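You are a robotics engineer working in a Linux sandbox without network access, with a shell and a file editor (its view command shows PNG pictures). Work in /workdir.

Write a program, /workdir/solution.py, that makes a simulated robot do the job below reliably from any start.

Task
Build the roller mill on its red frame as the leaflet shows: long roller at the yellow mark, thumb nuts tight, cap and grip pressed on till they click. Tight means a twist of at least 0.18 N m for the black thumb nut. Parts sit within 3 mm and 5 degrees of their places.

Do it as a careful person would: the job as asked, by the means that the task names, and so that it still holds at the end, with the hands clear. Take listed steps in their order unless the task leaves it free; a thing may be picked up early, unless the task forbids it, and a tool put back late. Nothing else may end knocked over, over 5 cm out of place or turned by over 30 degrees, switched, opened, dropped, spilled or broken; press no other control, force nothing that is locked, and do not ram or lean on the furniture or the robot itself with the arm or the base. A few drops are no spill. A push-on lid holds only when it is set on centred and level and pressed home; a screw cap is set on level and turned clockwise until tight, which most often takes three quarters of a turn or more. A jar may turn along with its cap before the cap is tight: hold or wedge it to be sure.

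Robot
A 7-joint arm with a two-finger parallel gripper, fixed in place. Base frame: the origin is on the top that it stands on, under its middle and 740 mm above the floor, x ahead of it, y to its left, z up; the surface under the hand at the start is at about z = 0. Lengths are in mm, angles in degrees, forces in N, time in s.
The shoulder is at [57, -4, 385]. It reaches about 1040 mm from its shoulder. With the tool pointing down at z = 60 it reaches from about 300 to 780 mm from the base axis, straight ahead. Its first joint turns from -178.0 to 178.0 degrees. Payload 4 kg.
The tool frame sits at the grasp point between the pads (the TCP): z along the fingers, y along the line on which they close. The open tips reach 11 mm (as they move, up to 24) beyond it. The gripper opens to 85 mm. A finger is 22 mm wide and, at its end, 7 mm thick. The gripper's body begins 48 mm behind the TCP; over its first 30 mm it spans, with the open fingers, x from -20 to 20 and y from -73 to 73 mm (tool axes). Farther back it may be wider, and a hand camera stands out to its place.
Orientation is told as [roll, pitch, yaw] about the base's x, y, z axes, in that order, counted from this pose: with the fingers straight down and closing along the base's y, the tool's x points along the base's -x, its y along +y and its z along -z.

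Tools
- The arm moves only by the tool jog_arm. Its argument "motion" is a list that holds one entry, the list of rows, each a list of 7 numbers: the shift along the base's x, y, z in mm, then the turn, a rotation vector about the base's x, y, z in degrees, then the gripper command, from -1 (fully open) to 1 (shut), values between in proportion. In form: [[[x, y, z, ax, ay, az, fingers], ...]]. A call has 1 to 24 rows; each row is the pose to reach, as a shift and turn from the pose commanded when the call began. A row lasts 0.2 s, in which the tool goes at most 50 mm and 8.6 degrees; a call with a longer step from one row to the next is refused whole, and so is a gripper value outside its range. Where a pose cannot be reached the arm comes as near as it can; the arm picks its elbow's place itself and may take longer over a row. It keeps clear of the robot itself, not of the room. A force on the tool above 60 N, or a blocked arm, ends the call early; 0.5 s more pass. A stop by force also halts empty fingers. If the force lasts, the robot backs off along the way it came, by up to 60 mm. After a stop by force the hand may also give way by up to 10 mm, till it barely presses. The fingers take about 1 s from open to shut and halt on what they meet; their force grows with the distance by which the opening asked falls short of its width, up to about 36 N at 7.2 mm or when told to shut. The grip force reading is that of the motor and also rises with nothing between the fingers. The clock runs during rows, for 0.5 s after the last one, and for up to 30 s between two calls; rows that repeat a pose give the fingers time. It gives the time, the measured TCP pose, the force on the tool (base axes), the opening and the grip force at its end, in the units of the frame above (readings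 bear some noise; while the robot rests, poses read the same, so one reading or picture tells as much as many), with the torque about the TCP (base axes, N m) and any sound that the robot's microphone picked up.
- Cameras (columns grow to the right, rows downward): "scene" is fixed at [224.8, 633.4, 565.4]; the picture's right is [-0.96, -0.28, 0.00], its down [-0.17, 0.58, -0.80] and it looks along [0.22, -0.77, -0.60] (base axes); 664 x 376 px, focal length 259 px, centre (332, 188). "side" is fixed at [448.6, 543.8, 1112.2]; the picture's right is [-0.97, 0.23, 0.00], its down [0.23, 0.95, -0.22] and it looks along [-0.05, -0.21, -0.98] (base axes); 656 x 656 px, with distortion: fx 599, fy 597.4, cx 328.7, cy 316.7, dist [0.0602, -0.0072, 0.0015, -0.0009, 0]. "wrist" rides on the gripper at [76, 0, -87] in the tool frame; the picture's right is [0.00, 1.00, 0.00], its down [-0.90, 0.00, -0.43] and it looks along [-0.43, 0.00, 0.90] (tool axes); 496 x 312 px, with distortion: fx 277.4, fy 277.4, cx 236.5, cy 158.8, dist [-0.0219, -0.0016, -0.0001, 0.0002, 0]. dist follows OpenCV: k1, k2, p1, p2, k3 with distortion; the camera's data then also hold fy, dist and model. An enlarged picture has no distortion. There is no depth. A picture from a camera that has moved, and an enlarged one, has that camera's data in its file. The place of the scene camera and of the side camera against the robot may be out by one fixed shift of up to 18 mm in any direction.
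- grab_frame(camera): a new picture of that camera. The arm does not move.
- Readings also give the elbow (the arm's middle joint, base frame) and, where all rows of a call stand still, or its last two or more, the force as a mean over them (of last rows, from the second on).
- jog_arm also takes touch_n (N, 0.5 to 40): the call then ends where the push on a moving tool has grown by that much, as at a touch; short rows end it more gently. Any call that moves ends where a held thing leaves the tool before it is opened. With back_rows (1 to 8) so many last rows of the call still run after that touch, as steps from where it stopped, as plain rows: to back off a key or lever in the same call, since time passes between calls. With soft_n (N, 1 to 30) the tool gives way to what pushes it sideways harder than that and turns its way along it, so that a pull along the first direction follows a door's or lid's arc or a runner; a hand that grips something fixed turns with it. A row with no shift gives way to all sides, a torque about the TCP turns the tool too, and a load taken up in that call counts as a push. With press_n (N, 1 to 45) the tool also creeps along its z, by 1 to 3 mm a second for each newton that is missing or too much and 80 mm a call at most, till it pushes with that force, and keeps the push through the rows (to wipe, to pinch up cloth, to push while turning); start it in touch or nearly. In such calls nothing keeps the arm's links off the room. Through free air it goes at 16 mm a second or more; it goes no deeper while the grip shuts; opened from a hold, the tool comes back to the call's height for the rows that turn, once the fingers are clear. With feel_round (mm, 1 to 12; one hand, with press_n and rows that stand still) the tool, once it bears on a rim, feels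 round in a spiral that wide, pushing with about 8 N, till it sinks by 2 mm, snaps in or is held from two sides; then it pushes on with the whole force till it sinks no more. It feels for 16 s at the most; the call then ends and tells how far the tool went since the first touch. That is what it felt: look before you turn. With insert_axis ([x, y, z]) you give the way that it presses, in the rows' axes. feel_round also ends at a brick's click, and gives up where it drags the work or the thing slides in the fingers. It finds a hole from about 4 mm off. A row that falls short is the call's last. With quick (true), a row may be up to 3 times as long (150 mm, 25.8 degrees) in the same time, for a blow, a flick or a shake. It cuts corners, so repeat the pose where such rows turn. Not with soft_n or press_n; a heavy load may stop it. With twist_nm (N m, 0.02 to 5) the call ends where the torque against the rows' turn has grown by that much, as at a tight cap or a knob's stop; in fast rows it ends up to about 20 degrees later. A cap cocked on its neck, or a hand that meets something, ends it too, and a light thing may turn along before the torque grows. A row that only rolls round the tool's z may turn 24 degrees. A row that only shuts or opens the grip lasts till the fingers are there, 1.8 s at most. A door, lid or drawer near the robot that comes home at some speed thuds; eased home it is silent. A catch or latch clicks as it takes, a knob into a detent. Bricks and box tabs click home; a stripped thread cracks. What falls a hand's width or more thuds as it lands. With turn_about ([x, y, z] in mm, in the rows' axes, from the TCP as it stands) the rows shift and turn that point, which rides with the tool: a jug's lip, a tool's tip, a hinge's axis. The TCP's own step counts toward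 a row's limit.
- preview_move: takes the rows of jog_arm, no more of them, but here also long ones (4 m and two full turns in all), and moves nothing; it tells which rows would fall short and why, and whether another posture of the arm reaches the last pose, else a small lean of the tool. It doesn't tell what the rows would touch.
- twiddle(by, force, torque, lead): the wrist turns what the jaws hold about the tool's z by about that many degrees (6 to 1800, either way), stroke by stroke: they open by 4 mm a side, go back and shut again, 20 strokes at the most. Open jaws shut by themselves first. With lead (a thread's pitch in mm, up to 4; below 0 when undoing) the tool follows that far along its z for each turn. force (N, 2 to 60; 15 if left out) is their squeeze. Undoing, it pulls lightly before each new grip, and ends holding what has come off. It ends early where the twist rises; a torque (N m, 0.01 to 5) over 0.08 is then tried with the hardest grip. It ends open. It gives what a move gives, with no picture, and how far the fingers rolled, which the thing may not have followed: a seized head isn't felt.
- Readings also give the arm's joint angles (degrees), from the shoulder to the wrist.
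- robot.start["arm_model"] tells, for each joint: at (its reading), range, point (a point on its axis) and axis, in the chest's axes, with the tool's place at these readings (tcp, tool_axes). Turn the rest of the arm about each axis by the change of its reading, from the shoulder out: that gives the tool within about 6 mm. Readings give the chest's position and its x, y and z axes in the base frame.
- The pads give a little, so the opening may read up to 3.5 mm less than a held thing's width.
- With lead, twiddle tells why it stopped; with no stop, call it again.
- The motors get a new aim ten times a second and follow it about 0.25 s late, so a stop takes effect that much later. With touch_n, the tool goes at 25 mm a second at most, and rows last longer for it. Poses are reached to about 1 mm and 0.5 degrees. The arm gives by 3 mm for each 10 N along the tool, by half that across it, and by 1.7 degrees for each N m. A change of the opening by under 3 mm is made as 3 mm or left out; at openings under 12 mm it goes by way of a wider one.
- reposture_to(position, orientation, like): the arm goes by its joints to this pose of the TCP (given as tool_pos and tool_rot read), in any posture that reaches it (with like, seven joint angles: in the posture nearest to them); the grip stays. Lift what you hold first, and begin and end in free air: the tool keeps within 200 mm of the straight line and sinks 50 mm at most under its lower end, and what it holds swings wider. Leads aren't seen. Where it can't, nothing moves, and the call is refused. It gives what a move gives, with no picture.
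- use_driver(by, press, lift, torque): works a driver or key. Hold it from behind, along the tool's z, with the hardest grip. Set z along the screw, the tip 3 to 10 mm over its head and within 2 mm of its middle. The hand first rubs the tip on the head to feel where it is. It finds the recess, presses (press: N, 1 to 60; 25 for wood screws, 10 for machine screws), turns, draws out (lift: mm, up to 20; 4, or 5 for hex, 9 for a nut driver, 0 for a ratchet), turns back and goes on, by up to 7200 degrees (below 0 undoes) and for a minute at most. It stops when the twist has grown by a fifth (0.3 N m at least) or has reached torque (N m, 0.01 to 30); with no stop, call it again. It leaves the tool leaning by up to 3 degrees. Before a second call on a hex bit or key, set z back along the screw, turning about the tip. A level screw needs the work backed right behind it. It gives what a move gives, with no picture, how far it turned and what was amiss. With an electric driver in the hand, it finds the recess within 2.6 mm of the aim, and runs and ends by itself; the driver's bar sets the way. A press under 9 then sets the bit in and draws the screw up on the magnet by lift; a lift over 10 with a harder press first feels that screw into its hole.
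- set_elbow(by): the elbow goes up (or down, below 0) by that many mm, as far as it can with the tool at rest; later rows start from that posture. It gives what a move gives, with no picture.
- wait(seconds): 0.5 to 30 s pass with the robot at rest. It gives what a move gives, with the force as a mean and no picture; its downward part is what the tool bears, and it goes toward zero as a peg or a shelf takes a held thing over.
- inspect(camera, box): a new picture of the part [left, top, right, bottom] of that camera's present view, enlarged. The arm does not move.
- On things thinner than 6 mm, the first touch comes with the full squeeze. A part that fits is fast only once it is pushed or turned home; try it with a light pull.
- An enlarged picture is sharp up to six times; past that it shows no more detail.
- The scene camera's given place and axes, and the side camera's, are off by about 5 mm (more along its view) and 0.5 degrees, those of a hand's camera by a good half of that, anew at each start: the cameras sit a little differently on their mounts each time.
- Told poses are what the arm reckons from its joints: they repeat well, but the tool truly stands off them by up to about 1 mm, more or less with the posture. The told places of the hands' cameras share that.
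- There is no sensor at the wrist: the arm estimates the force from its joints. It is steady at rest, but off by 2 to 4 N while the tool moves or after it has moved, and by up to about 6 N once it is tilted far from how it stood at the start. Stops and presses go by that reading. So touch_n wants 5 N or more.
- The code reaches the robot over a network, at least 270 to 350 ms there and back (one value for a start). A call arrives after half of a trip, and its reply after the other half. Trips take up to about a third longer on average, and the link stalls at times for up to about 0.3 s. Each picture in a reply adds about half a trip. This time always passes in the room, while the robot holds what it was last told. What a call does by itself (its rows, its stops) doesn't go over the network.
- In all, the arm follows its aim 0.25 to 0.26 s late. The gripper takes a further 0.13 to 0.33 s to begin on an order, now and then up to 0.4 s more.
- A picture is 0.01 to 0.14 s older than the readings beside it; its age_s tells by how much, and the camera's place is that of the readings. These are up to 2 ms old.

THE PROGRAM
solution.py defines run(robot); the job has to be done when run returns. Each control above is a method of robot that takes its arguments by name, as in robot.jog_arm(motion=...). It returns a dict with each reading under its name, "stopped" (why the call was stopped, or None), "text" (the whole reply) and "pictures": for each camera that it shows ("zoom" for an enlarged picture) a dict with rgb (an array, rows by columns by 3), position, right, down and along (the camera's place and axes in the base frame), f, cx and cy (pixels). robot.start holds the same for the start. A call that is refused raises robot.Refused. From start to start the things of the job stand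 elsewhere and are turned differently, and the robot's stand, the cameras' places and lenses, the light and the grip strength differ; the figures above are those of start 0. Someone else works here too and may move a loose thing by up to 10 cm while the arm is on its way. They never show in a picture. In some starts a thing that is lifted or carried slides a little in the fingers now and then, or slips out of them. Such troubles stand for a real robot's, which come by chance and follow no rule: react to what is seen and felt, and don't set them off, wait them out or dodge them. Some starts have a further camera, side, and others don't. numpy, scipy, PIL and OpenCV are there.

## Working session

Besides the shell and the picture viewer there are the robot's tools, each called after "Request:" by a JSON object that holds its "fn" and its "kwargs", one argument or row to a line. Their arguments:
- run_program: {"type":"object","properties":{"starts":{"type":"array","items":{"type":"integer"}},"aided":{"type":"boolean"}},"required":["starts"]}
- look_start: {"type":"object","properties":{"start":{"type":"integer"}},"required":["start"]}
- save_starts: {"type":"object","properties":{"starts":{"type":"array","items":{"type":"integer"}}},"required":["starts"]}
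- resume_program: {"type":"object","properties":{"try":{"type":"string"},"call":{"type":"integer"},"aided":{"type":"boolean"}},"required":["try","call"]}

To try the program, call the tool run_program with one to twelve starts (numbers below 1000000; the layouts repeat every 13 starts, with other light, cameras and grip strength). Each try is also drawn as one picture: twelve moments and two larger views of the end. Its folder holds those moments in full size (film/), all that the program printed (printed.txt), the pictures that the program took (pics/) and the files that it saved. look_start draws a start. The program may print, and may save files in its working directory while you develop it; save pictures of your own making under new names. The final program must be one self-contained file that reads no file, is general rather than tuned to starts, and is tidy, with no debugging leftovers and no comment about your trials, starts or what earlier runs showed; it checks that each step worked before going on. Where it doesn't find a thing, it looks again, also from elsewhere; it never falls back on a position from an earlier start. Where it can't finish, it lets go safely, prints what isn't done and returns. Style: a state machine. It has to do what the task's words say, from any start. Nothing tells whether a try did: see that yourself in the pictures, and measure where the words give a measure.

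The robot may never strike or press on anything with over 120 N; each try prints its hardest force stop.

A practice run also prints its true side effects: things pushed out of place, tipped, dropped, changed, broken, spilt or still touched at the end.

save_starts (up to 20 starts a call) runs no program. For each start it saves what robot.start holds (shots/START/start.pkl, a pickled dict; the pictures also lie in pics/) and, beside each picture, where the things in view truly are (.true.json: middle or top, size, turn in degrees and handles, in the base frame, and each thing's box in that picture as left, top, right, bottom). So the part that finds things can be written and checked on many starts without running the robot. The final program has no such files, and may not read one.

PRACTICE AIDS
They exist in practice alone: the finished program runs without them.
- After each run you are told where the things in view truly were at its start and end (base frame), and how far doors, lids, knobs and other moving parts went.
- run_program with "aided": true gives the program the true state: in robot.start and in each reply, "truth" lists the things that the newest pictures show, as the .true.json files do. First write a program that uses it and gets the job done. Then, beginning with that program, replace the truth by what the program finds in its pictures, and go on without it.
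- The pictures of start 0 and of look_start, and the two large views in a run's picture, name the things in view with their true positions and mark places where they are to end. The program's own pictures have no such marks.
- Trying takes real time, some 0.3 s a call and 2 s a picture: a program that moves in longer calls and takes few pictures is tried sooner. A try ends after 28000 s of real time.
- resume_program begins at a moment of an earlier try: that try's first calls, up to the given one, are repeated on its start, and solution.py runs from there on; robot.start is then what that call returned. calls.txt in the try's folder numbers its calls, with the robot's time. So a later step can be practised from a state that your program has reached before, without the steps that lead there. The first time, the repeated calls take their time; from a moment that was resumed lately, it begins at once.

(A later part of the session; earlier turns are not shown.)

View /workdir/view/a.png

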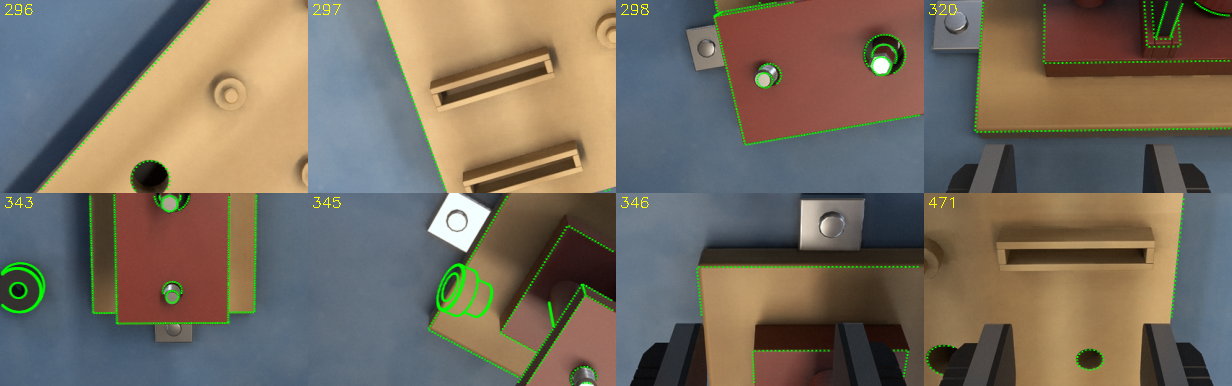

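```bash
cd /workdir; export OMP_NUM_THREADS=1; grep -n "identify [0-9]* \[6[012][0-9]\.[0-9]* *4[4-6]\|second look.*\[6[012][0-9]\.[0-9]* *4[4-6]" runs/038_start66/log.txt | cut -c1-200; sed -n 1830,1873p runs/038_start66/log.txt | grep -v "read\|travel" | cut -c1-150; grep -n "identify.*\[3[6-9][0-9]\.[0-9]* *\(9\|10\|11\)[0-9]\.\|found bearing" runs/038_start75/log.txt | head -8 | cut -c1-220
```

```text
412:[767]   identify 122 [623.44 354.55  38.  ] [('short roller', 90, 0.09), ('short roller', 0, 0.09)]
591:[1064]   identify 179 [623.44 354.55  38.  ] [('short roller', 0, 0.09), ('short roller', 90, 0.07)]
953:[1464]   identify 258 [620.61 450.46  10.  ] [('bush', 180, 0.39), ('bush', 73, 0.12), ('bush', 90, 0.11), ('bush', 73, 0.08)]
957:[1477]   second look 258 259 bush [620.05 456.44   8.95] tilt 180.0 score 0.4 from 0.39
961:[1485]   identify 261 [619.67 450.77  10.  ] [('bush', 180, 0.42), ('bush', 73, 0.1), ('bush', 73, 0.07), ('bush', 90, 0.01)]
992:[1524]   identify 270 [620.74 447.81  10.  ] [('bush', 180, 0.35), ('bush', 73, 0.14), ('bush', 73, 0.11), ('bush', 90, 0.08)]
1002:[1539]   identify 274 [618.91 446.74  10.  ] [('bush', 180, 0.32), ('bush', 73, 0.2), ('bush', 73, 0.15), ('bush', 90, 0.09)]
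1022:[1587]   identify 285 [623.44 354.55  38.  ] [('bush', 73, 0.34), ('bush', 180, 0.18), ('bush', 90, 0.12), ('bush', 90, 0.01)]
1124:[1876]   identify 323 [618.56 449.6   10.  ] [('bush', 180, 0.39), ('bush', 73, 0.14), ('bush', 73, 0.09), ('bush', 90, 0.07)]
1146:[1903]   identify 329 [620.58 449.21  10.  ] [('bush', 180, 0.37), ('bush', 73, 0.09), ('bush', 90, 0.08), ('bush', 90, 0.07)]
1167:[1934]   identify 335 [620.25 450.79  10.  ] [('bush', 180, 0.41), ('bush', 73, 0.12), ('bush', 73, 0.07), ('bush', 90, 0.01)]
1212:[1998]   identify 349 [618.82 450.07  10.  ] [('bush', 180, 0.4), ('bush', 73, 0.14), ('bush', 90, 0.12), ('bush', 73, 0.1)]
1233:[2020]   identify 355 [622.13 445.77  10.  ] [('bush', 180, 0.31), ('bush', 73, 0.19), ('bush', 90, 0.14), ('bush', 90, 0.06)]
1266:[2061]   identify 364 [619.7  450.55  10.  ] [('bush', 180, 0.41), ('bush', 73, 0.13), ('bush', 73, 0.07), ('bush', 90, 0.01)]
1319:[2156]   identify 392 [623.44 354.55  38.  ] [('bush', 0, 0.21), ('bush', 73, 0.16), ('bush', 73, 0.12), ('bush', 90, 0.02)]
1399:[2246]   identify 417 [618.97 443.78  10.  ] [('bush', 180, 0.27), ('bush', 73, 0.17), ('bush', 73, 0.14), ('bush', 90, 0.08)]
1431:[2286]   identify 426 [620.93 444.97  10.  ] [('bush', 180, 0.29), ('bush', 73, 0.17), ('bush', 90, 0.15), ('bush', 90, 0.1)]
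1436:[2290]   identify 428 [620.89 450.39  10.  ] [('bush', 180, 0.39), ('bush', 90, 0.14), ('bush', 90, 0.09), ('bush', 73, 0.08)]
1497:[2407]   identify 458 [623.44 354.55  38.  ] [('bush', 90, 0.25), ('bush', 90, 0.18), ('bush', 0, 0.13), ('bush', 73, 0.0)]
1538:[2469]   identify 473 [621.1  446.35  10.  ] [('bush', 180, 0.32), ('bush', 73, 0.14), ('bush', 73, 0.12), ('bush', 90, 0.09)]
1551:[2486]   identify 477 [619.18 449.25  10.  ] [('bush', 180, 0.4), ('bush', 73, 0.11), ('bush', 90, 0.09), ('bush', 90, 0.09)]
1589:[2554]   identify 487 [620.92 450.8   10.  ] [('bush', 180, 0.41), ('bush', 73, 0.12), ('bush', 73, 0.07), ('bush', 90, 0.01)]
1607:[2580]   identify 497 [623.44 354.55  38.  ] [('bush', 180, 0.22), ('bush', 0, 0.18), ('bush', 73, 0.12), ('bush', 90, 0.05)]
1691:[2703]   identify 532 [618.15 451.48  10.  ] [('bush', 180, 0.41), ('bush', 73, 0.27), ('bush', 0, 0.22), ('bush', 90, 0.17)]
1695:[2713]   second look 532 533 bush [619.76 456.71   8.92] tilt 180.0 score 0.31 from 0.28
1717:[2741]   identify 539 [618.24 442.88  10.  ] [('bush', 180, 0.27), ('bush', 90, 0.16), ('bush', 73, 0.13), ('bush', 90, 0.11)]
1751:[2794]   identify 548 [620.69 451.37  10.  ] [('bush', 180, 0.4), ('bush', 90, 0.13), ('bush', 73, 0.1), ('bush', 73, 0.08)]
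1769:[2821]   identify 558 [623.44 354.55  38.  ] [('bush', 73, 0.23), ('bush', 73, 0.21), ('bush', 90, 0.14), ('bush', 180, 0.12)]
[2943] found bush [619.76 456.71   8.92] 180.0 0.31 
[2943] STATE PLAN upper bush on the short roller
[2964]   plan bush [619.76 456.71   8.92] tilt 180.0 lean 22.5 stage Care(wary=6, room=0.8, air=18.0, drops=(0, 1, 2.5, 4))
[2964] STATE TAKE upper bush on the short roller
[2980]   upended 0.14 as it is 0.79
[2980]   refit 589 bush match 0.79 by [-0.24  0.15 -0.01] [-0. -0.  0.]
[2987]   load 590 bush match 0.69 by [ 0.09 -0.01 -0.04] [ 0.13 -0.23 -0.22] gap 15.7 F -1.9
[2987] STATE PUT_DOWN upper bush on the short roller
[3004]   load 591 bush match 0.69 by [ 0.04  0.   -0.03] [-0.02  0.21  0.03] gap 15.2 F -3.9
[3017] STATE FIND_PARTS upper bush on the short roller
[3025]   identify 593 [591.83 107.57  10.  ] [('bush', 90, 0.61), ('bush', 73, 0.23), ('bush', 0, 0.2), ('bush', 180, 0.18)]
[3029]   second look 593 594 bush [592.22 107.4   10.99] tilt 90.0 score 0.64 from 0.61
54:[278]   identify 30 [369.13  95.43  10.  ] [('bearing plate', 0, 0.43), ('bearing plate', 0, 0.15), ('bearing plate', 90, 0.11), ('bush', 90, 0.02), ('grip', 90, -0.01)]
92:[440]   identify 46 [368.28  97.57  10.  ] [('bush', 73, 0.03), ('bearing plate', 0, 0.0), ('bearing plate', 0, 0.0), ('bearing plate', 90, 0.0), ('bush', 90, -0.01)]
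120:[585]   identify 66 [369.28  98.13  10.  ] [('bearing plate', 0, 0.0), ('bearing plate', 0, 0.0), ('bearing plate', 90, 0.0), ('bush', 73, -0.01), ('bush', 73, -0.01)]
141:[684]   identify 81 [390.06  97.28  10.  ] [('bush', 90, 0.25), ('bearing plate', 0, 0.18), ('bush', 90, 0.18), ('bearing plate', 90, 0.11), ('bush', 73, 0.06)]
143:[696]   identify 86 [369.08  96.35  10.  ] [('bearing plate', 0, 0.23), ('bearing plate', 0, 0.15), ('bearing plate', 90, 0.06), ('bush', 73, 0.03), ('grip', 90, -0.01)]
160:[745]   identify 99 [389.03  96.17  10.  ] [('bearing plate', 0, 0.44), ('bearing plate', 0, 0.41), ('bush', 90, 0.22), ('bearing plate', 90, 0.09), ('grip', 90, 0.05)]
164:[774]   identify 107 [369.1   96.61  10.  ] [('bearing plate', 0, 0.52), ('bearing plate', 0, 0.52), ('bearing plate', 90, 0.15), ('bush', 90, 0.04), ('grip', 90, 0.04)]
197:[888]   identify 127 [370.74  96.12  10.  ] [('bearing plate', 0, 0.13), ('bearing plate', 0, 0.04), ('bearing plate', 90, 0.0), ('bush', 73, -0.0), ('grip', 90, -0.01)]
```

```bash
cd /workdir && ls src dev && wc -l src/* && cp -r src /tmp/src_ctx12_a && cat src/g_*
```

```text
dev:
debug.py
drop.py
fix8.pkl
fix8b.pkl
lay.py
lg
lib.py
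m1.py
m10.py
m11.py
m12.py
m13.py
m2.py
m3.py
m4.py
m5.py
m6.py
m7.py
m8.py
m9.py
meas.py
mont.py
ov.py
ov2.py
p1.py
p2.py
p3.py
q1.py
q2.py
q3.py
q4.py
q5.py
res.py
s1.py
show.py
stop.py
sub.py
t1.py
t2.py
t3.py
t4.py
t5.py
tr.sh
x0.py
x1.py
x2.py
x3.py
x4.py
x5.py
y1.py
y2.py
y3.py
y4.py
y5.py
y6.py
y7.py
z1.py
z2.py
z3.py
z4.py
z5.py
z6.py
z7.py
z8.py
z9.py

src:
a_geometry.py
b_shape.py
c_models.py
d_fit.py
e_kin.py
f_world.py
g_arm.py
h_find.py
i_plan.py
j_steps.py
k_mill.py
l_job.py
   108 src/a_geometry.py
   136 src/b_shape.py
   206 src/c_models.py
   202 src/d_fit.py
    57 src/e_kin.py
   112 src/f_world.py
   243 src/g_arm.py
   411 src/h_find.py
   326 src/i_plan.py
    39 src/j_steps.py
   155 src/k_mill.py
   443 src/l_job.py
  2438 total
# ---------------------------------------------------------------- the arm

DOWN = np.diag([-1.0, 1.0, -1.0])
WIDE_OPEN = 85.0
EASY_RADIUS = 480.0
GIVE = 0.3  # mm along the tool for each newton


class Trouble(Exception):
    """Something did not go as planned; the state machine takes stock and goes on."""


def hand_turn(yaw, lean=0.0):
    """The tool pointing down, leant about the line on which the fingers close; above 0 the camera sinks."""
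    return spin(z=yaw) @ spin(y=-lean) @ rigid(DOWN)


def waypoints(pose, joints):
    """Postures above and round a pose, and toward the middle of the arm's reach, by which a way may lead."""
    inward = unit(pose[:3, 3] * (1, 1, 0)) * (EASY_RADIUS - norm(pose[:2, 3]))
    upright = turned_about(pose, pose[:3, 3], swing(pose[:3, 2], -UP))
    poses = np.array([shift(*inward * share + UP * rise) @ start
                      for start, share, rise in product((pose, upright), (0, 0.3, 1), (25, 60, 110, 170, 250, 350))]
                     + [shift(*heading(way) * far + UP * rise) @ pose
                        for way, (far, rise) in product(range(0, 360, 45), ((45, 0), (45, 30), (45, 110), (95, 15), (140, 60)))])
    return np.vstack([found[np.isfinite(strain)] for found, strain in (postures(poses, swivel) for swivel in (joints[2], 0))])


class Arm:
    def __init__(self, robot, world):
        self.robot, self.world = robot, world
        self.load = None  # the held thing
        self.hold = None  # its pose in the tool's frame
        self.heard_click = False
        self.read(robot.start)
        self.aim, self.opening = self.pose, self.gap

    def read(self, reply):
        turn = Rotation.from_euler("xyz", reply["tool_rot"], degrees=True).as_matrix()
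        self.pose = rigid(turn @ DOWN, reply["tool_pos"])
        self.joints, self.force = np.array(reply["joint angles"]), np.array(reply["wrist_force"])
        self.gap, self.text = reply["finger_gap"], reply["text"]
        self.heard_click |= any(sound in self.text.partition("heard:")[2] for sound in ("click", "snap"))
        self.at_rest = False
        note("   read", reply["t"], self.pose[:3, 3], "F", self.force, "gap", self.gap, reply["stopped"] or "", extra(self.text))  #D
        if self.load:
            self.load.pose = self.pose @ self.hold
        if "left the tool" in (reply["stopped"] or ""):
            self.aim = self.pose
            raise Trouble("the part slipped out of the fingers")
        return reply["stopped"]

    def rest(self):
        """Lets the arm come to rest, so that the readings hold for the next pictures."""
        if not self.at_rest:
            self.read(self.robot.wait(seconds=0.5))
            self.at_rest = True

    def jog(self, rows, **options):
        fingers_at = float(np.clip(1 - 2 * self.opening / WIDE_OPEN, -1, 1))
        return self.read(self.robot.jog_arm(motion=[[[*map(float, row), fingers_at] for row in rows]], **options))

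    def line(self, goal, pace=25.0, **options):
        """Moves straight, by pace mm a row; tells whether it got there."""
        while True:
            start = self.aim
            move = np.r_[goal[:3, 3] - start[:3, 3], rotvec(goal @ inverse(start))]
            count = int(max(norm(move[:3]) / pace, norm(move[3:]) / min(6, pace))) + 1
            rows = np.outer(np.arange(1, min(count, 24) + 1) / count, move)
            stopped = self.jog(rows, **options)
            self.aim = shift(*rows[-1, :3]) @ turned_about(start, start[:3, 3], spin(*rows[-1, 3:]))
            if stopped or norm((self.pose - self.aim)[:3, 3]) > 5 or norm(rotvec(self.pose @ inverse(self.aim))) > 3:
                self.aim = self.pose
                return False
            if count <= 24:
                return True

    def go(self, goal, pace=25.0, **options):
        if not self.line(goal, pace, **options):
            raise Trouble("the hand was stopped on its way")

    def settle(self, goal):
        """Goes to a pose and takes out the error that the readings still show."""
        self.go(goal, 4, touch_n=12)
        for _ in range(2):
            self.rest()
            note("    settle", (goal - self.pose)[:3, 3], rotvec(goal @ inverse(self.pose)))  #D
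            if norm((goal - self.pose)[:3, 3]) > 0.3:
                self.go(goal @ inverse(self.pose) @ self.aim, 0.3)

    def press(self, way, forces):
        """Pushes this way, harder and harder, till a click is heard, and eases off again; tells whether one was."""
        for force in forces:
            if not self.heard_click:
                self.jog(np.zeros((12, 6)), press_n=force, insert_axis=way.tolist())
        self.ease_off()
        return self.heard_click

    def ease_off(self):
        """Takes back what the arm has given under a push."""
        for _ in range(5):
            self.rest()
            along = self.force @ self.pose[:3, 2]
            if along < -3:
                self.jog([[*GIVE * along * self.pose[:3, 2], 0, 0, 0]])
        self.aim = self.pose

    def grip(self, opening):
        self.opening = opening
        self.jog(np.zeros((4, 6)))

    def outline(self):
        """Points on the hand and its load, in the tool's frame."""
        points = hand_points(round(self.gap))
        return np.vstack([points, apply(self.hold, self.load.kind.shape.skin)]) if self.load else points

    def route(self, pose, joints, margin):
        """The shortest way to a posture that keeps this far from all known things, as a list of postures, or None."""
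        world, points = self.world, self.outline()[::2]

        def room(posture, hand):
            placed = apply(hand, points)
            return np.array([world.clearance(placed, (self.load,), table=False), world.link_room(posture),
                             placed[:, 2].min() - world.unknown_below])

        ends = [(room(posture, hand), hand[:3, 3]) for posture, hand in ((self.joints, self.pose), (joints, pose))]

        def free(posture):
            hand = skeleton(posture)[2]
            near_ends = np.min([there - 4 + margin * norm(hand[:3, 3] - at) / 140 for there, at in ends], axis=0)
            return np.all(room(posture, hand) >= np.minimum(margin, near_ends))

        @lru_cache(maxsize=None)
        def clear(a, b):
            between = np.linspace(stops[a], stops[b], int(lengths[a, b] / 2) + 1)[1:-1]
            return all(map(free, chain(between[4::8], between)))

        stops = np.vstack([waypoints(self.pose, self.joints), waypoints(pose, joints)])
        stops = stops[np.unique(np.rint(stops / 3), return_index=True, axis=0)[1]]
        stops = np.array([self.joints, joints, *filter(free, stops)])
        lengths = norm((stops[:, None] - stops) * (1, 1, 1, 1, 0.6, 0.6, 0.2)) + 6
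        for _ in range(800):
            toward = dijkstra(lengths, indices=1, return_predecessors=True)[1]
            path = [0]
            while toward[path[-1]] >= 0:
                path.append(toward[path[-1]])
            if path[-1] != 1:
                break
            blocked = next((leg for leg in zip(path, path[1:]) if not clear(*leg)), None)
            if blocked is None:
                return list(stops[path])
            lengths[blocked] = lengths[blocked[::-1]] = np.inf
        return None

    def travel(self, pose, joints):
        """Goes by the joints to a pose in free air; tells whether it found a way there."""
        route = self.route(pose, joints, FREE_AIR - 4) or self.route(pose, joints, FREE_AIR / 3)
        if not route:
            note("  no route to", pose[:3, 3], joints)  #D
            return False
        note("  travel", len(route) - 1, "legs to", pose[:3, 3], joints, [skeleton(q)[2][:3, 3].round().tolist() for q in route[1:-1]])  #D
        stops = [q for a, b in zip(route, route[1:]) for q in np.linspace(a, b, int(abs(b - a)[:6].max() / 55) + 2)[1:]]
        return all(self.swing_to(skeleton(stop)[2], stop) for stop in stops[:-1]) and self.swing_to(pose, joints)

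    def swing_to(self, pose, joints):
        """Moves by the joints; a posture that the robot refuses is left out of later plans."""
        angles = Rotation.from_matrix(pose[:3, :3] @ DOWN).as_euler("xyz", degrees=True)
        try:
            stopped = self.read(self.robot.reposture_to(position=pose[:3, 3].tolist(), orientation=angles.tolist(),
                                                        like=joints.tolist()))
        except self.robot.Refused:
            note("  REFUSED", self.joints, "->", joints)  #D
            self.world.refused.append(joints)
            return False
        self.aim = self.pose if stopped else pose
        if stopped:
            raise Trouble("the arm was stopped on its way")
        return True


# ---------------------------------------------------------------- the hand camera


class Camera:
    def __init__(self, robot, arm):
        self.robot, self.arm = robot, arm
        self.correction = np.eye(4)  # from the told pose of the camera to its true one
        self.lens = View(robot.start["pictures"]["wrist"])
        self.mount = inverse(arm.pose) @ self.lens.told

    def on_hand(self):
        return self.mount @ self.correction

    def facing(self):
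        return bearing(-self.arm.pose[:3, 0])

    def look(self, points=None, margin=0.0, finest=4.5):
        """A picture of all that the camera sees, or of these points, enlarged to at most so many pixels a mm."""
        self.arm.rest()
        size = self.lens.size
        middle, zoom = size / 2, 1.0
        if points is not None:
            in_camera = apply(inverse(self.arm.pose @ self.on_hand()), np.atleast_2d(points))
            pixels = np.clip(self.lens.pixels(in_camera), 0, size)
            scale = self.lens.focal / max(in_camera[:, 2].mean(), 60)
            span = np.ptp(pixels, axis=0) + 2 * margin * scale + 1
            middle, zoom = (pixels.min(0) + pixels.max(0)) / 2, np.clip(min(*size / span, finest / scale), 1, 5.95)
        half = size / zoom / 2
        middle = np.clip(middle, half, size - half)
        box = [int(round(edge)) for edge in (*(middle - half), *(middle + half))]
        reply = self.robot.inspect(camera="wrist", box=box)
        view = View(reply["pictures"]["zoom"], self.arm.pose @ self.mount, self.correction)
        view.given = View(reply["pictures"]["zoom"]).told  #D
        view.hand = [(fingers(round(self.arm.gap, 1)), self.arm.pose)]
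        keep(view, self.arm)  #D
        return view

    def viewpoints(self, target, distance, slant, facing):
        """Poses and postures from which the camera has the target in plain view, best at this slant and facing."""
        world = self.arm.world
        options = list(product(range(0, 360, 20), (-55, -40, -25, -12, 0, 15), (1.0, 1.15, 1.35)))
        poses, costs = [], []
        for yaw, lean, farther in options:
            pose = hand_turn(yaw, lean) @ shift(*-apply(self.mount, (0, -0.1 * distance, distance * farther)))
            poses.append(shift(*target) @ pose)
            costs.append(abs(abs(lean + 25) - slant) / 12 + 8 * (farther - 1) + (lean < -30)
                         + (0 if facing is None else abs(wrap(yaw - facing)) / 15))
        poses = np.array(poses)
        costs = np.array(costs) + easiness(poses) + norm(rotvec_between(poses, self.arm.pose)) / 180
        around = np.asarray(target) + [(0, 0, 10), (25, 0, 10), (-25, 0, 10), (0, 25, 10), (0, -25, 10)]
        tall = [(thing.kind.shape, thing.pose) for thing in world.things if thing.kind.berth]
        for pose in poses[np.argsort(costs)[:np.isfinite(costs).sum()]]:
            if (not hidden(tall, around, apply(pose, CAMERA_ON_HAND)).any()
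                    and world.clearance(apply(pose, self.arm.outline()), (self.arm.load,)) >= FREE_AIR):
                joints = world.posture(pose)
                if joints is not None:
                    yield pose, joints

    def go_see(self, target, distance, slant=0.0, facing=None):
        """Takes the camera to a viewpoint; tells whether there was one."""
        return any(self.arm.travel(*place) for place in islice(self.viewpoints(target, distance, slant, facing), 5))
```

```bash
cd /workdir && cat src/l_*
```

```text
# ---------------------------------------------------------------- the state machine

SEARCH_HEIGHT = 380.0
TOUCH = 8.0
THIN = 6.0  # what is thinner is taken with the fingertips right on the table
SEATED = 2.5  # a part that stops no higher than this above its seat has gone in
HEXAGON_PLAY, SHAFT_PLAY = 4.0, 1.0
CRANK_TOLERANCE = 2.0
TWISTS = (2.5, -2.5, 0, 5, -5, 8, -8, 0, 11.5, -11.5, 0, 15, -15, 22, -22, 30)  # tried in turn; 0 stands for feeling round
NUT_TWIST, NUT_PITCH, NUT_START, NUT_TURNS = 0.3, 1.25, 6.5, 6
MOST_TROUBLES = 12  # in one step


class State(Enum):
    FIND_ROOM = auto()
    FIND_PARTS = auto()
    PLAN = auto()
    DRAG = auto()
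    TAKE = auto()
    PUT_DOWN = auto()
    FIT = auto()
    PRESS_HOME = auto()
    CHECK = auto()
    REVIEW = auto()
    RECOVER = auto()
    FINISH = auto()
    DONE = auto()


class Job:
    def __init__(self, robot):
        self.robot, self.world = robot, World()
        self.arm = Arm(robot, self.world)
        self.camera = Camera(robot, self.arm)
        self.finder = Finder(robot, self.world, self.arm, self.camera)
        self.mill = Mill(self.world, self.camera, self.finder)
        self.planner = Planner(self.world)
        self.step = self.mill.next_step()
        self.move = self.focus = None

    def run(self):
        state = State.FIND_ROOM
        state = restore(self, state)  #D
        while state is not State.DONE:
            note("STATE", state.name, self.step.name)  #D
            mark(self, state)  #D
            try:
                state = getattr(self, state.name.lower())()
            except Exception as trouble:
                note("TROUBLE", trouble, "" if isinstance(trouble, Trouble) else __import__("traceback").format_exc())  #D
                print(f"{self.step.name}: {trouble}")
                self.step.troubles += 1
                state = State.DONE if state is State.FINISH else State.RECOVER if self.step.troubles < MOST_TROUBLES else State.FINISH
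        undone = [step.name for step in self.mill.steps if step.thing is None]
        print("Not done: " + ", ".join(undone) if undone else "The mill is built.")

    # ---- the states

    def find_room(self):
        """Finds the frame and the leaflet, and calibrates the hand camera."""
        world, finder = self.world, self.finder
        self.arm.line(shift(z=max(0, SEARCH_HEIGHT - self.arm.pose[2, 3])) @ self.arm.aim)
        if not finder.survey(finder.table_in_scene(), lambda view: finder.find_board(FRAME, view), lambda: world.one(FRAME)):
            raise Trouble("the frame was not found")
        finder.find_leaflet(finder.calibrate())
        self.focus, self.mill.home = self.mill.frame.middle, self.mill.frame.pose
        return State.FIND_PARTS

    def find_parts(self):
        """Searches until every part is known, so that none is knocked over unseen."""
        world, finder, missing = self.world, self.finder, self.mill.missing
        if missing():
            self.arm.grip(WIDE_OPEN)
        if any(kind in missing() for kind, _ in TRAY_PLACES):
            finder.check_tray()
        if not world.one(TRAY):
            beside = apply(self.mill.frame.pose, (280, 0, 0))
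            if not finder.survey(beside, lambda view: finder.find_board(TRAY, view), lambda: world.one(TRAY)):
                raise Trouble("the tray was not found")
            world.things += [Thing(kind, world.one(TRAY).pose @ shift(*at)) for kind, at in TRAY_PLACES if kind in missing()]
        for slant, least in ((8, GOOD_MATCH), (28, WEAK_MATCH)):
            lost = self.step.troubles and not self.step.thing
            if lost and self.step.kind in missing() and least == WEAK_MATCH:
                finder.forget_moved()
            finder.survey(self.focus, lambda view: finder.find_parts(view, missing), lambda: not missing(), slant)
            if lost and self.step.kind in missing():
                self.mill.search_seat(self.step)
            finder.search_tops(self.focus, missing, slant)
            finder.take_in_likely(missing, least)
        world.unknown_below = 0.0
        return State.PLAN

    def plan(self):
        """Chooses the part for the next step and the way to take it."""
        if self.mill.unchecked():
            self.mill.go_see(self.mill.unchecked()[0].thing.middle)
            return State.CHECK
        if self.mill.next_step() is None:
            return State.REVIEW
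        self.step = self.mill.next_step()
        self.move = self.planner.plan(self.step, self.mill.seats(self.step))
        if self.move is None:
            self.planner.failed.clear()
            things = self.finder.mistaken = self.world.loose(self.step.kind)
            neighbours = [other for thing in things for other in self.world.near(thing, 45) if other.score < 1]
            for thing in dict.fromkeys(neighbours + things):
                self.lose(thing)
            self.step.troubles += 2
            raise Trouble(f"there is no {self.step.kind.name} that the hand can take")
        note("  plan", self.move.thing.kind.name, self.move.thing.middle, "tilt", self.move.thing.tilt, "lean", angle_between(self.move.reach.pose[:3, 2], -UP), "stage" if self.move.stage else "direct", self.planner.care)  #D
        return State.DRAG if self.move.hold is None else State.TAKE

    def drag(self):
        """Draws a part that the fingers can't get round to where they can."""
        arm, move = self.arm, self.move
        if not self.approach(move.reach):
            return State.PLAN
        self.planner.failed.append(move.reach.pose)
        if arm.line(shift(z=5) @ move.reach.pose, 4, touch_n=10):
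            arm.line(shift(z=-min(12, lowest_tip(move.reach.pose, 0) - 2)) @ move.reach.pose, 1, touch_n=6)
        arm.line(shift(*(move.way_out - move.reach.pose)[:3, 3]) @ arm.aim, 3.5, press_n=TOUCH, insert_axis=[0, 0, -1])
        arm.ease_off()
        arm.line(shift(z=20) @ arm.aim, 4, touch_n=25)
        move.thing.pose = shift(*(arm.pose - move.reach.pose)[:3, 3] * (1, 1, 0)) @ move.thing.pose
        self.lose(move.thing)
        self.back_off()
        self.step.troubles += 1
        return State.FIND_PARTS if self.step.troubles < MOST_TROUBLES else State.FINISH

    def take(self):
        """Looks at the part from close by, grips it and lifts it."""
        arm, move, thing, reach = self.arm, self.move, self.move.thing, self.move.reach
        if not self.approach(reach):
            return State.PLAN
        before = copy(thing)
        if not self.finder.refit(thing):
            self.planner.failed.append(reach.pose)
            self.lose(thing)
            raise Trouble(f"the {thing.kind.name} is no longer there")
        if norm(thing.corners - before.corners).max() > 6:
            return State.PLAN
        change = thing.pose @ inverse(before.pose)
        arm.go(change @ reach.gate)
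        if not arm.line(change @ reach.pose, 4, touch_n=10) and apart(arm.pose, change @ reach.pose) > 1.5:
            self.planner.failed.append(reach.pose)
            raise Trouble("the fingers met something")
        level = self.world.level(thing.middle)
        if thing.corners[:, 2].max() < level + THIN:
            arm.line(shift(z=level - lowest_tip(arm.pose, move.width)) @ arm.aim, 1, touch_n=6)
        arm.grip(0)
        if not move.width - 4.5 < arm.gap < move.width + 2:
            self.finder.mistaken.append(thing)
            self.lose(thing)
            raise Trouble("the fingers did not close on the part")
        arm.load, arm.hold = thing, shift(*(inverse(arm.pose) @ change @ reach.pose)[:3, 3] * (1, 0, 1)) @ move.hold
        arm.go(change @ move.way_out, 4, touch_n=15)
        self.look_at_load()
        return State.PUT_DOWN if move.stage else State.FIT

    def put_down(self):
        """Sets the part down on the table, to take it again in a better way."""
        arm = self.arm
        for stage in chain(filter(None, [self.move.stage]), self.planner.stages(arm.load)):
            reach = self.carry(stage, STAGE_HEIGHT)
            if reach:
                break
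        else:
            raise Trouble("there is no place to put the part down")
        target = nearest(stage, arm.load.pose)
        hand = target @ inverse(arm.hold)
        arm.go(shift(z=8) @ hand, 4, touch_n=12)
        arm.line(shift(z=max(-2.5, 0.7 - lowest_tip(hand, arm.gap)) - 8) @ arm.aim, 1, touch_n=6)
        thing = self.let_go(reach, target)
        self.step.troubles += 0.5
        if thing.tilt > 10 and (thing.kind in (BUSH, GEAR, CRANK) or abs(thing.tilt - 90) > 10):
            self.lose(thing)
        return State.FIND_PARTS if self.step.troubles < MOST_TROUBLES else State.FINISH

    def fit(self):
        """Carries the part to the mill, lines it up by sight and puts it in place."""
        arm, mill, step = self.arm, self.mill, self.step
        reach = self.carry(mill.seats(step), step.entry + LOOK_HEIGHT, step.sweep)
        if not reach:
            return State.PUT_DOWN
        mill.refit()
        mill.sight(step)
        seat = nearest(mill.seats(step), arm.load.pose)
        arm.settle(seat @ shift(z=step.entry + 5) @ inverse(arm.hold))
        self.camera.look(apply(seat, step.kind.corners * (1, 1, 0) + UP * step.entry), 15)  #D
        way = {NUT: self.screw_on, GEAR: self.mesh, CRANK: self.set_crank, CAP: self.push_on, GRIP: self.push_on}
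        seat = way[step.kind](seat) if step.kind in way else self.lower(seat, reach.drop)
        step.thing = self.let_go(reach, seat)
        step.thing.loose, step.checked = False, step.kind is NUT
        if mill.next_step() and mill.next_step().kind is PLATE:
            mill.doubt(PANEL)
        return State.PRESS_HOME if step.kind in (CAP, GRIP) and not arm.heard_click else State.CHECK

    def press_home(self):
        """Presses with the shut fingertips on a push fit that has not clicked yet."""
        arm, step = self.arm, self.step
        top = apply(step.thing.pose, UP * step.kind.size[2])
        arm.go(shift(z=max(0, top[2] + 20 - lowest_tip(arm.pose, 0))) @ arm.aim, 4)
        arm.grip(0)
        above = shift(*top - apply(arm.pose, UP * (tip(0) + 20))) @ arm.aim
        arm.go(above, 4, touch_n=12)
        arm.line(shift(z=-20) @ above, 1.5, touch_n=TOUCH)
        clicked = arm.press(-UP, (15, 25, 35, 44))
        arm.go(shift(z=30) @ above, 4)
        arm.grip(self.move.reach.opening)
        if not clicked:
            self.mill.undo(step)
            raise Trouble("no click was heard")
        return State.CHECK

    def check(self):
        """Makes sure by sight that the parts are in place, from other sides too if they don't seem to be."""
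        mill = self.mill
        for step in mill.unchecked():
            thing = step.thing
            sightings = [mill.sighting(thing)]
            for turn in (120, 240):
                if not sightings[-1][0] and mill.go_see(thing.middle, self.camera.facing() + turn):
                    sightings.append(mill.sighting(thing))
            step.checked, thing.pose, match = max(sightings, key=lambda sighting: sighting[::2])
            if not step.checked:
                mill.undo(step)
                if match < SEEN:
                    self.lose(thing)
                raise Trouble(f"the {step.name} does not sit in its place")
        return State.PLAN

    def review(self):
        """Measures how the crank of the finished mill points, and turns it by its grip if it is off."""
        arm, mill = self.arm, self.mill
        (crank,), (grip,) = mill.built(CRANK), mill.built(GRIP)
        mill.go_see(crank.middle, bearing(crank.pose[:3, 0]) + 90)
        pose, match = mill.wobble_fit(self.camera.look(crank.corners, 12), crank)
        note("  review", match, mill.crank_error(pose), angle_between(pose[:3, 2], UP))  #D
        if match < SEEN or abs(mill.crank_error(pose)) < CRANK_TOLERANCE:
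            return State.FINISH
        crank.pose, grip.pose = pose, pose @ inverse(crank.pose) @ grip.pose
        self.move = self.planner.move(grip, [grip.pose], STAGE_HEIGHT, 8)
        if self.move is None or not self.approach(self.move.reach):
            raise Trouble("the crank could not be turned to its place")
        turn = turned_about(np.eye(4), pose[:3, 3], spin(z=-mill.crank_error(pose)))
        arm.go(self.move.reach.pose, 4, touch_n=10)
        arm.grip(0)
        arm.load, arm.hold = grip, inverse(arm.pose) @ grip.pose
        arm.go(turn @ arm.aim, 1)
        crank.pose = turn @ crank.pose
        self.let_go(self.move.reach, grip.pose)
        self.step.troubles += 2
        return State.REVIEW if self.step.troubles < MOST_TROUBLES else State.FINISH

    def recover(self):
        """Gets the hand clear after a trouble, and goes on from what is still known."""
        self.get_clear()
        if self.arm.load:
            self.look_at_load()
            return State.FIT if self.step.troubles % 3 < 2 and not self.move.stage else State.PUT_DOWN
        return State.FIND_ROOM if self.focus is None else State.FIND_PARTS

    def finish(self):
        """Leaves nothing in the hand, and the hand clear of everything."""
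        arm = self.arm
        self.get_clear()
        if arm.load:
            if not any(self.carry(stage, STAGE_HEIGHT) for stage in self.planner.stages(arm.load)):
                print(f"The {arm.load.kind.name} is set down where it is.")
            arm.line(shift(z=-arm.load.corners[:, 2].min()) @ arm.aim, 3, touch_n=6)
            arm.grip(arm.gap + 12)
            arm.load = None
        arm.line(shift(z=60) @ arm.aim, 4, touch_n=15)
        self.camera.look()  #D
        return State.DONE

    # ---- handling a part

    def approach(self, reach):
        """Goes to the gate of a reach, which is left out of later plans if there is no way to it."""
        if not self.arm.load:
            self.arm.grip(reach.opening)
        if self.arm.travel(reach.gate, reach.joints):
            return True
        self.planner.failed.append(reach.pose)
        return False

    def look_at_load(self):
        """Measures how the part sits in the fingers."""
        if self.arm.gap < self.move.width - 4.5:
            raise Trouble("the part slipped out of the fingers")
        self.finder.refit_load()

    def carry(self, targets, height, sweep=(0,)):
        """Brings the load over one of the targets; gives the planned reach, or None if this hold serves for none."""
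        arm = self.arm
        for _ in range(6):
            hold = arm.hold
            reach = self.planner.placing_as_held(arm.load, hold, self.move.width, targets, height, sweep)
            if reach is None:
                break
            if self.approach(reach):
                self.look_at_load()
                if apart(hold, arm.hold) < 1.5:
                    return reach
        return None

    def let_go(self, reach, pose):
        """Leaves the load at this pose, and gives it."""
        arm, thing = self.arm, self.arm.load
        arm.grip(reach.opening)
        arm.load, thing.pose = None, pose
        arm.line(shift(z=reach.gate[2, 3] - arm.aim[2, 3]) @ arm.aim, 4, touch_n=15)
        self.back_off()
        return thing

    def lose(self, thing):
        self.world.things.remove(thing)
        self.world.unknown_below = thing.kind.size.max() + 30
        self.focus = thing.middle
        if norm((thing.middle - self.mill.frame.middle)[:2]) < 250:
            self.mill.doubt(PANEL, LONG_ROLLER, SHORT_ROLLER)

    def back_off(self):
        """Draws the hand, and what it holds, up or back to where it has room; tells whether nothing held it back."""
        arm, world, places = self.arm, self.world, []
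        for way in (UP,) if arm.load else (UP, -arm.pose[:3, 2]):
            most = -np.inf
            for far in range(0, 300, 6):
                points = apply(shift(*way * far) @ arm.pose, arm.outline())
                room = world.clearance(points, (arm.load,), table=False)
                if most > 1 and room < min(most, 6) - 1:
                    break
                most = max(most, room)
                places.append((way * far, min(room, points[:, 2].min() - world.unknown_below) - far / 100))
        way = max(places, key=lambda place: place[1])[0]
        return not way.any() or arm.line(shift(*way) @ arm.aim, 4, touch_n=20)

    def get_clear(self):
        """Keeps a part that is still held and comes free, and lets go of anything else."""
        arm = self.arm
        arm.ease_off()
        if arm.load and arm.load.loose:
            if arm.gap < self.move.width - 4.5:
                self.lose(arm.load)
            elif self.back_off():
                return
        arm.load = None
        if arm.opening == 0 and arm.gap > 2:
            arm.grip(arm.gap + 10)
        self.back_off()

    # ---- putting a part in place; each way gives the pose in which the part ends

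    def height(self, seat):
        return (self.arm.load.pose - seat)[:3, 3] @ seat[:3, 2]

    def sink(self, seat, above):
        """Lowers the load till it is this far above its seat or catches; tells whether it got there."""
        arm = self.arm
        arm.line(shift(*seat[:3, 2] * (above - self.height(seat))) @ arm.aim, 1.5, touch_n=TOUCH)
        note("  lowered to", arm.load.pose[:3, 3] - seat[:3, 3], "above", above, "F", arm.force)  #D
        if arm.gap < self.move.width - 4.5:
            raise Trouble("the part slipped out of the fingers")
        return self.height(seat) < above + SEATED

    def lower(self, seat, above):
        """Lowers the load; where it catches, it is turned a little, or feels round for the way in."""
        arm = self.arm
        if self.sink(seat, above):
            return seat
        turned = seat
        for twist in {GEAR: TWISTS, CRANK: TWISTS, GRIP: ()}.get(arm.load.kind, (0, 0)):
            if twist:
                turned = seat @ spin(z=twist)
                arm.go(turned @ shift(z=self.height(seat) + 2) @ inverse(arm.hold), 2)
            else:
                arm.jog(np.zeros((2, 6)), press_n=TOUCH, feel_round=3, insert_axis=(-seat[:3, 2]).tolist())
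                arm.aim = arm.pose
            if self.sink(turned, above):
                return turned
        raise Trouble("the part would not go in")

    def turn_shaft(self, seat, turn, overshoot=0.0):
        """Turns a roller by the part that sits on its hexagon."""
        arm, roller = self.arm, self.mill.carrier(self.step)
        note("  turn shaft by", turn)  #D
        for angle in filter(None, (turn + overshoot, -overshoot)):
            arm.go(turned_about(arm.aim, seat[:3, 3], spin(z=angle)), 2)
        roller.pose = roller.pose @ spin(z=turn)
        return seat @ spin(z=turn)

    def mesh(self, seat):
        """Slips a gear half onto its shaft, turns it to suit the crank or the other gear, and lowers it."""
        mill = self.mill
        seat = self.lower(seat, 10.5)
        others = mill.built(GEAR)
        turn = wrap(15 - mill.yaw(others[0].pose) - mill.yaw(seat), 30) if others else wrap(CRANK_TURN - 30 - mill.yaw(seat), 60)
        seat, apart_by = self.turn_shaft(seat, turn, np.sign(turn) * HEXAGON_PLAY), np.eye(4)
        if others:
            apart_by = shift(*SHAFT_PLAY * unit((seat - others[0].pose)[:3, 3]))
            self.arm.settle(apart_by @ seat @ shift(z=10.5) @ inverse(self.arm.hold))
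        return inverse(apart_by) @ self.lower(apart_by @ seat, 0)

    def set_crank(self, seat):
        seat = self.lower(seat, 0)
        return self.turn_shaft(seat, -self.mill.crank_error(seat))

    def screw(self, seat, way):
        """Turns a nut on (1) or off (-1) till something stops that; gives the turns made and what stopped it."""
        arm, rolled, stopped = self.arm, 0.0, None
        while not stopped and rolled < 2 * 360 * NUT_TURNS:
            reply = self.robot.twiddle(by=way * 1080, force=20, torque=NUT_TWIST * (1 if way > 0 else 2), lead=way * NUT_PITCH)
            stopped, rolled = arm.read(reply), rolled + max(abs(reply["fingers rolled"]), 90)
            arm.aim, arm.opening = arm.pose, arm.gap if way > 0 else 0
            note("  nut now at", arm.load.pose[:3, 3] - seat[:3, 3], rolled)  #D
            arm.line(shift(*(seat - arm.load.pose)[:3, 3] * (1, 1, 0)) @ arm.aim, 1)
        return rolled / 360, stopped or ""

    def screw_on(self, seat):
        """Sets a nut on its rod and turns it till the twist shows that it is tight."""
        self.lower(seat, NUT_START)
        turns, stopped = self.screw(seat, 1)
        if "torque asked" in stopped and turns > 0.7 * NUT_TURNS:
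            return seat
        self.screw(seat, -1)
        raise Trouble("the nut did not run down and tighten")

    def push_on(self, seat):
        """Sets a push fit on its pin and presses as hard as the fingers' hold allows; the crank is then levelled by its grip."""
        arm, carrier = self.arm, self.mill.carrier(self.step)
        arm.heard_click = False
        self.lower(seat, 2)
        arm.press(-seat[:3, 2], (10, 14, 19))
        if carrier.kind is CRANK and self.finder.refit_load():
            carrier.pose = self.mill.crank_place()
            arm.go(nearest(self.mill.seats(self.step), seat) @ inverse(arm.hold), 1)
        return self.mill.seats(self.step)[0]


def run(robot):
    robot = Counted(robot)  #D
    Job(robot).run()
```

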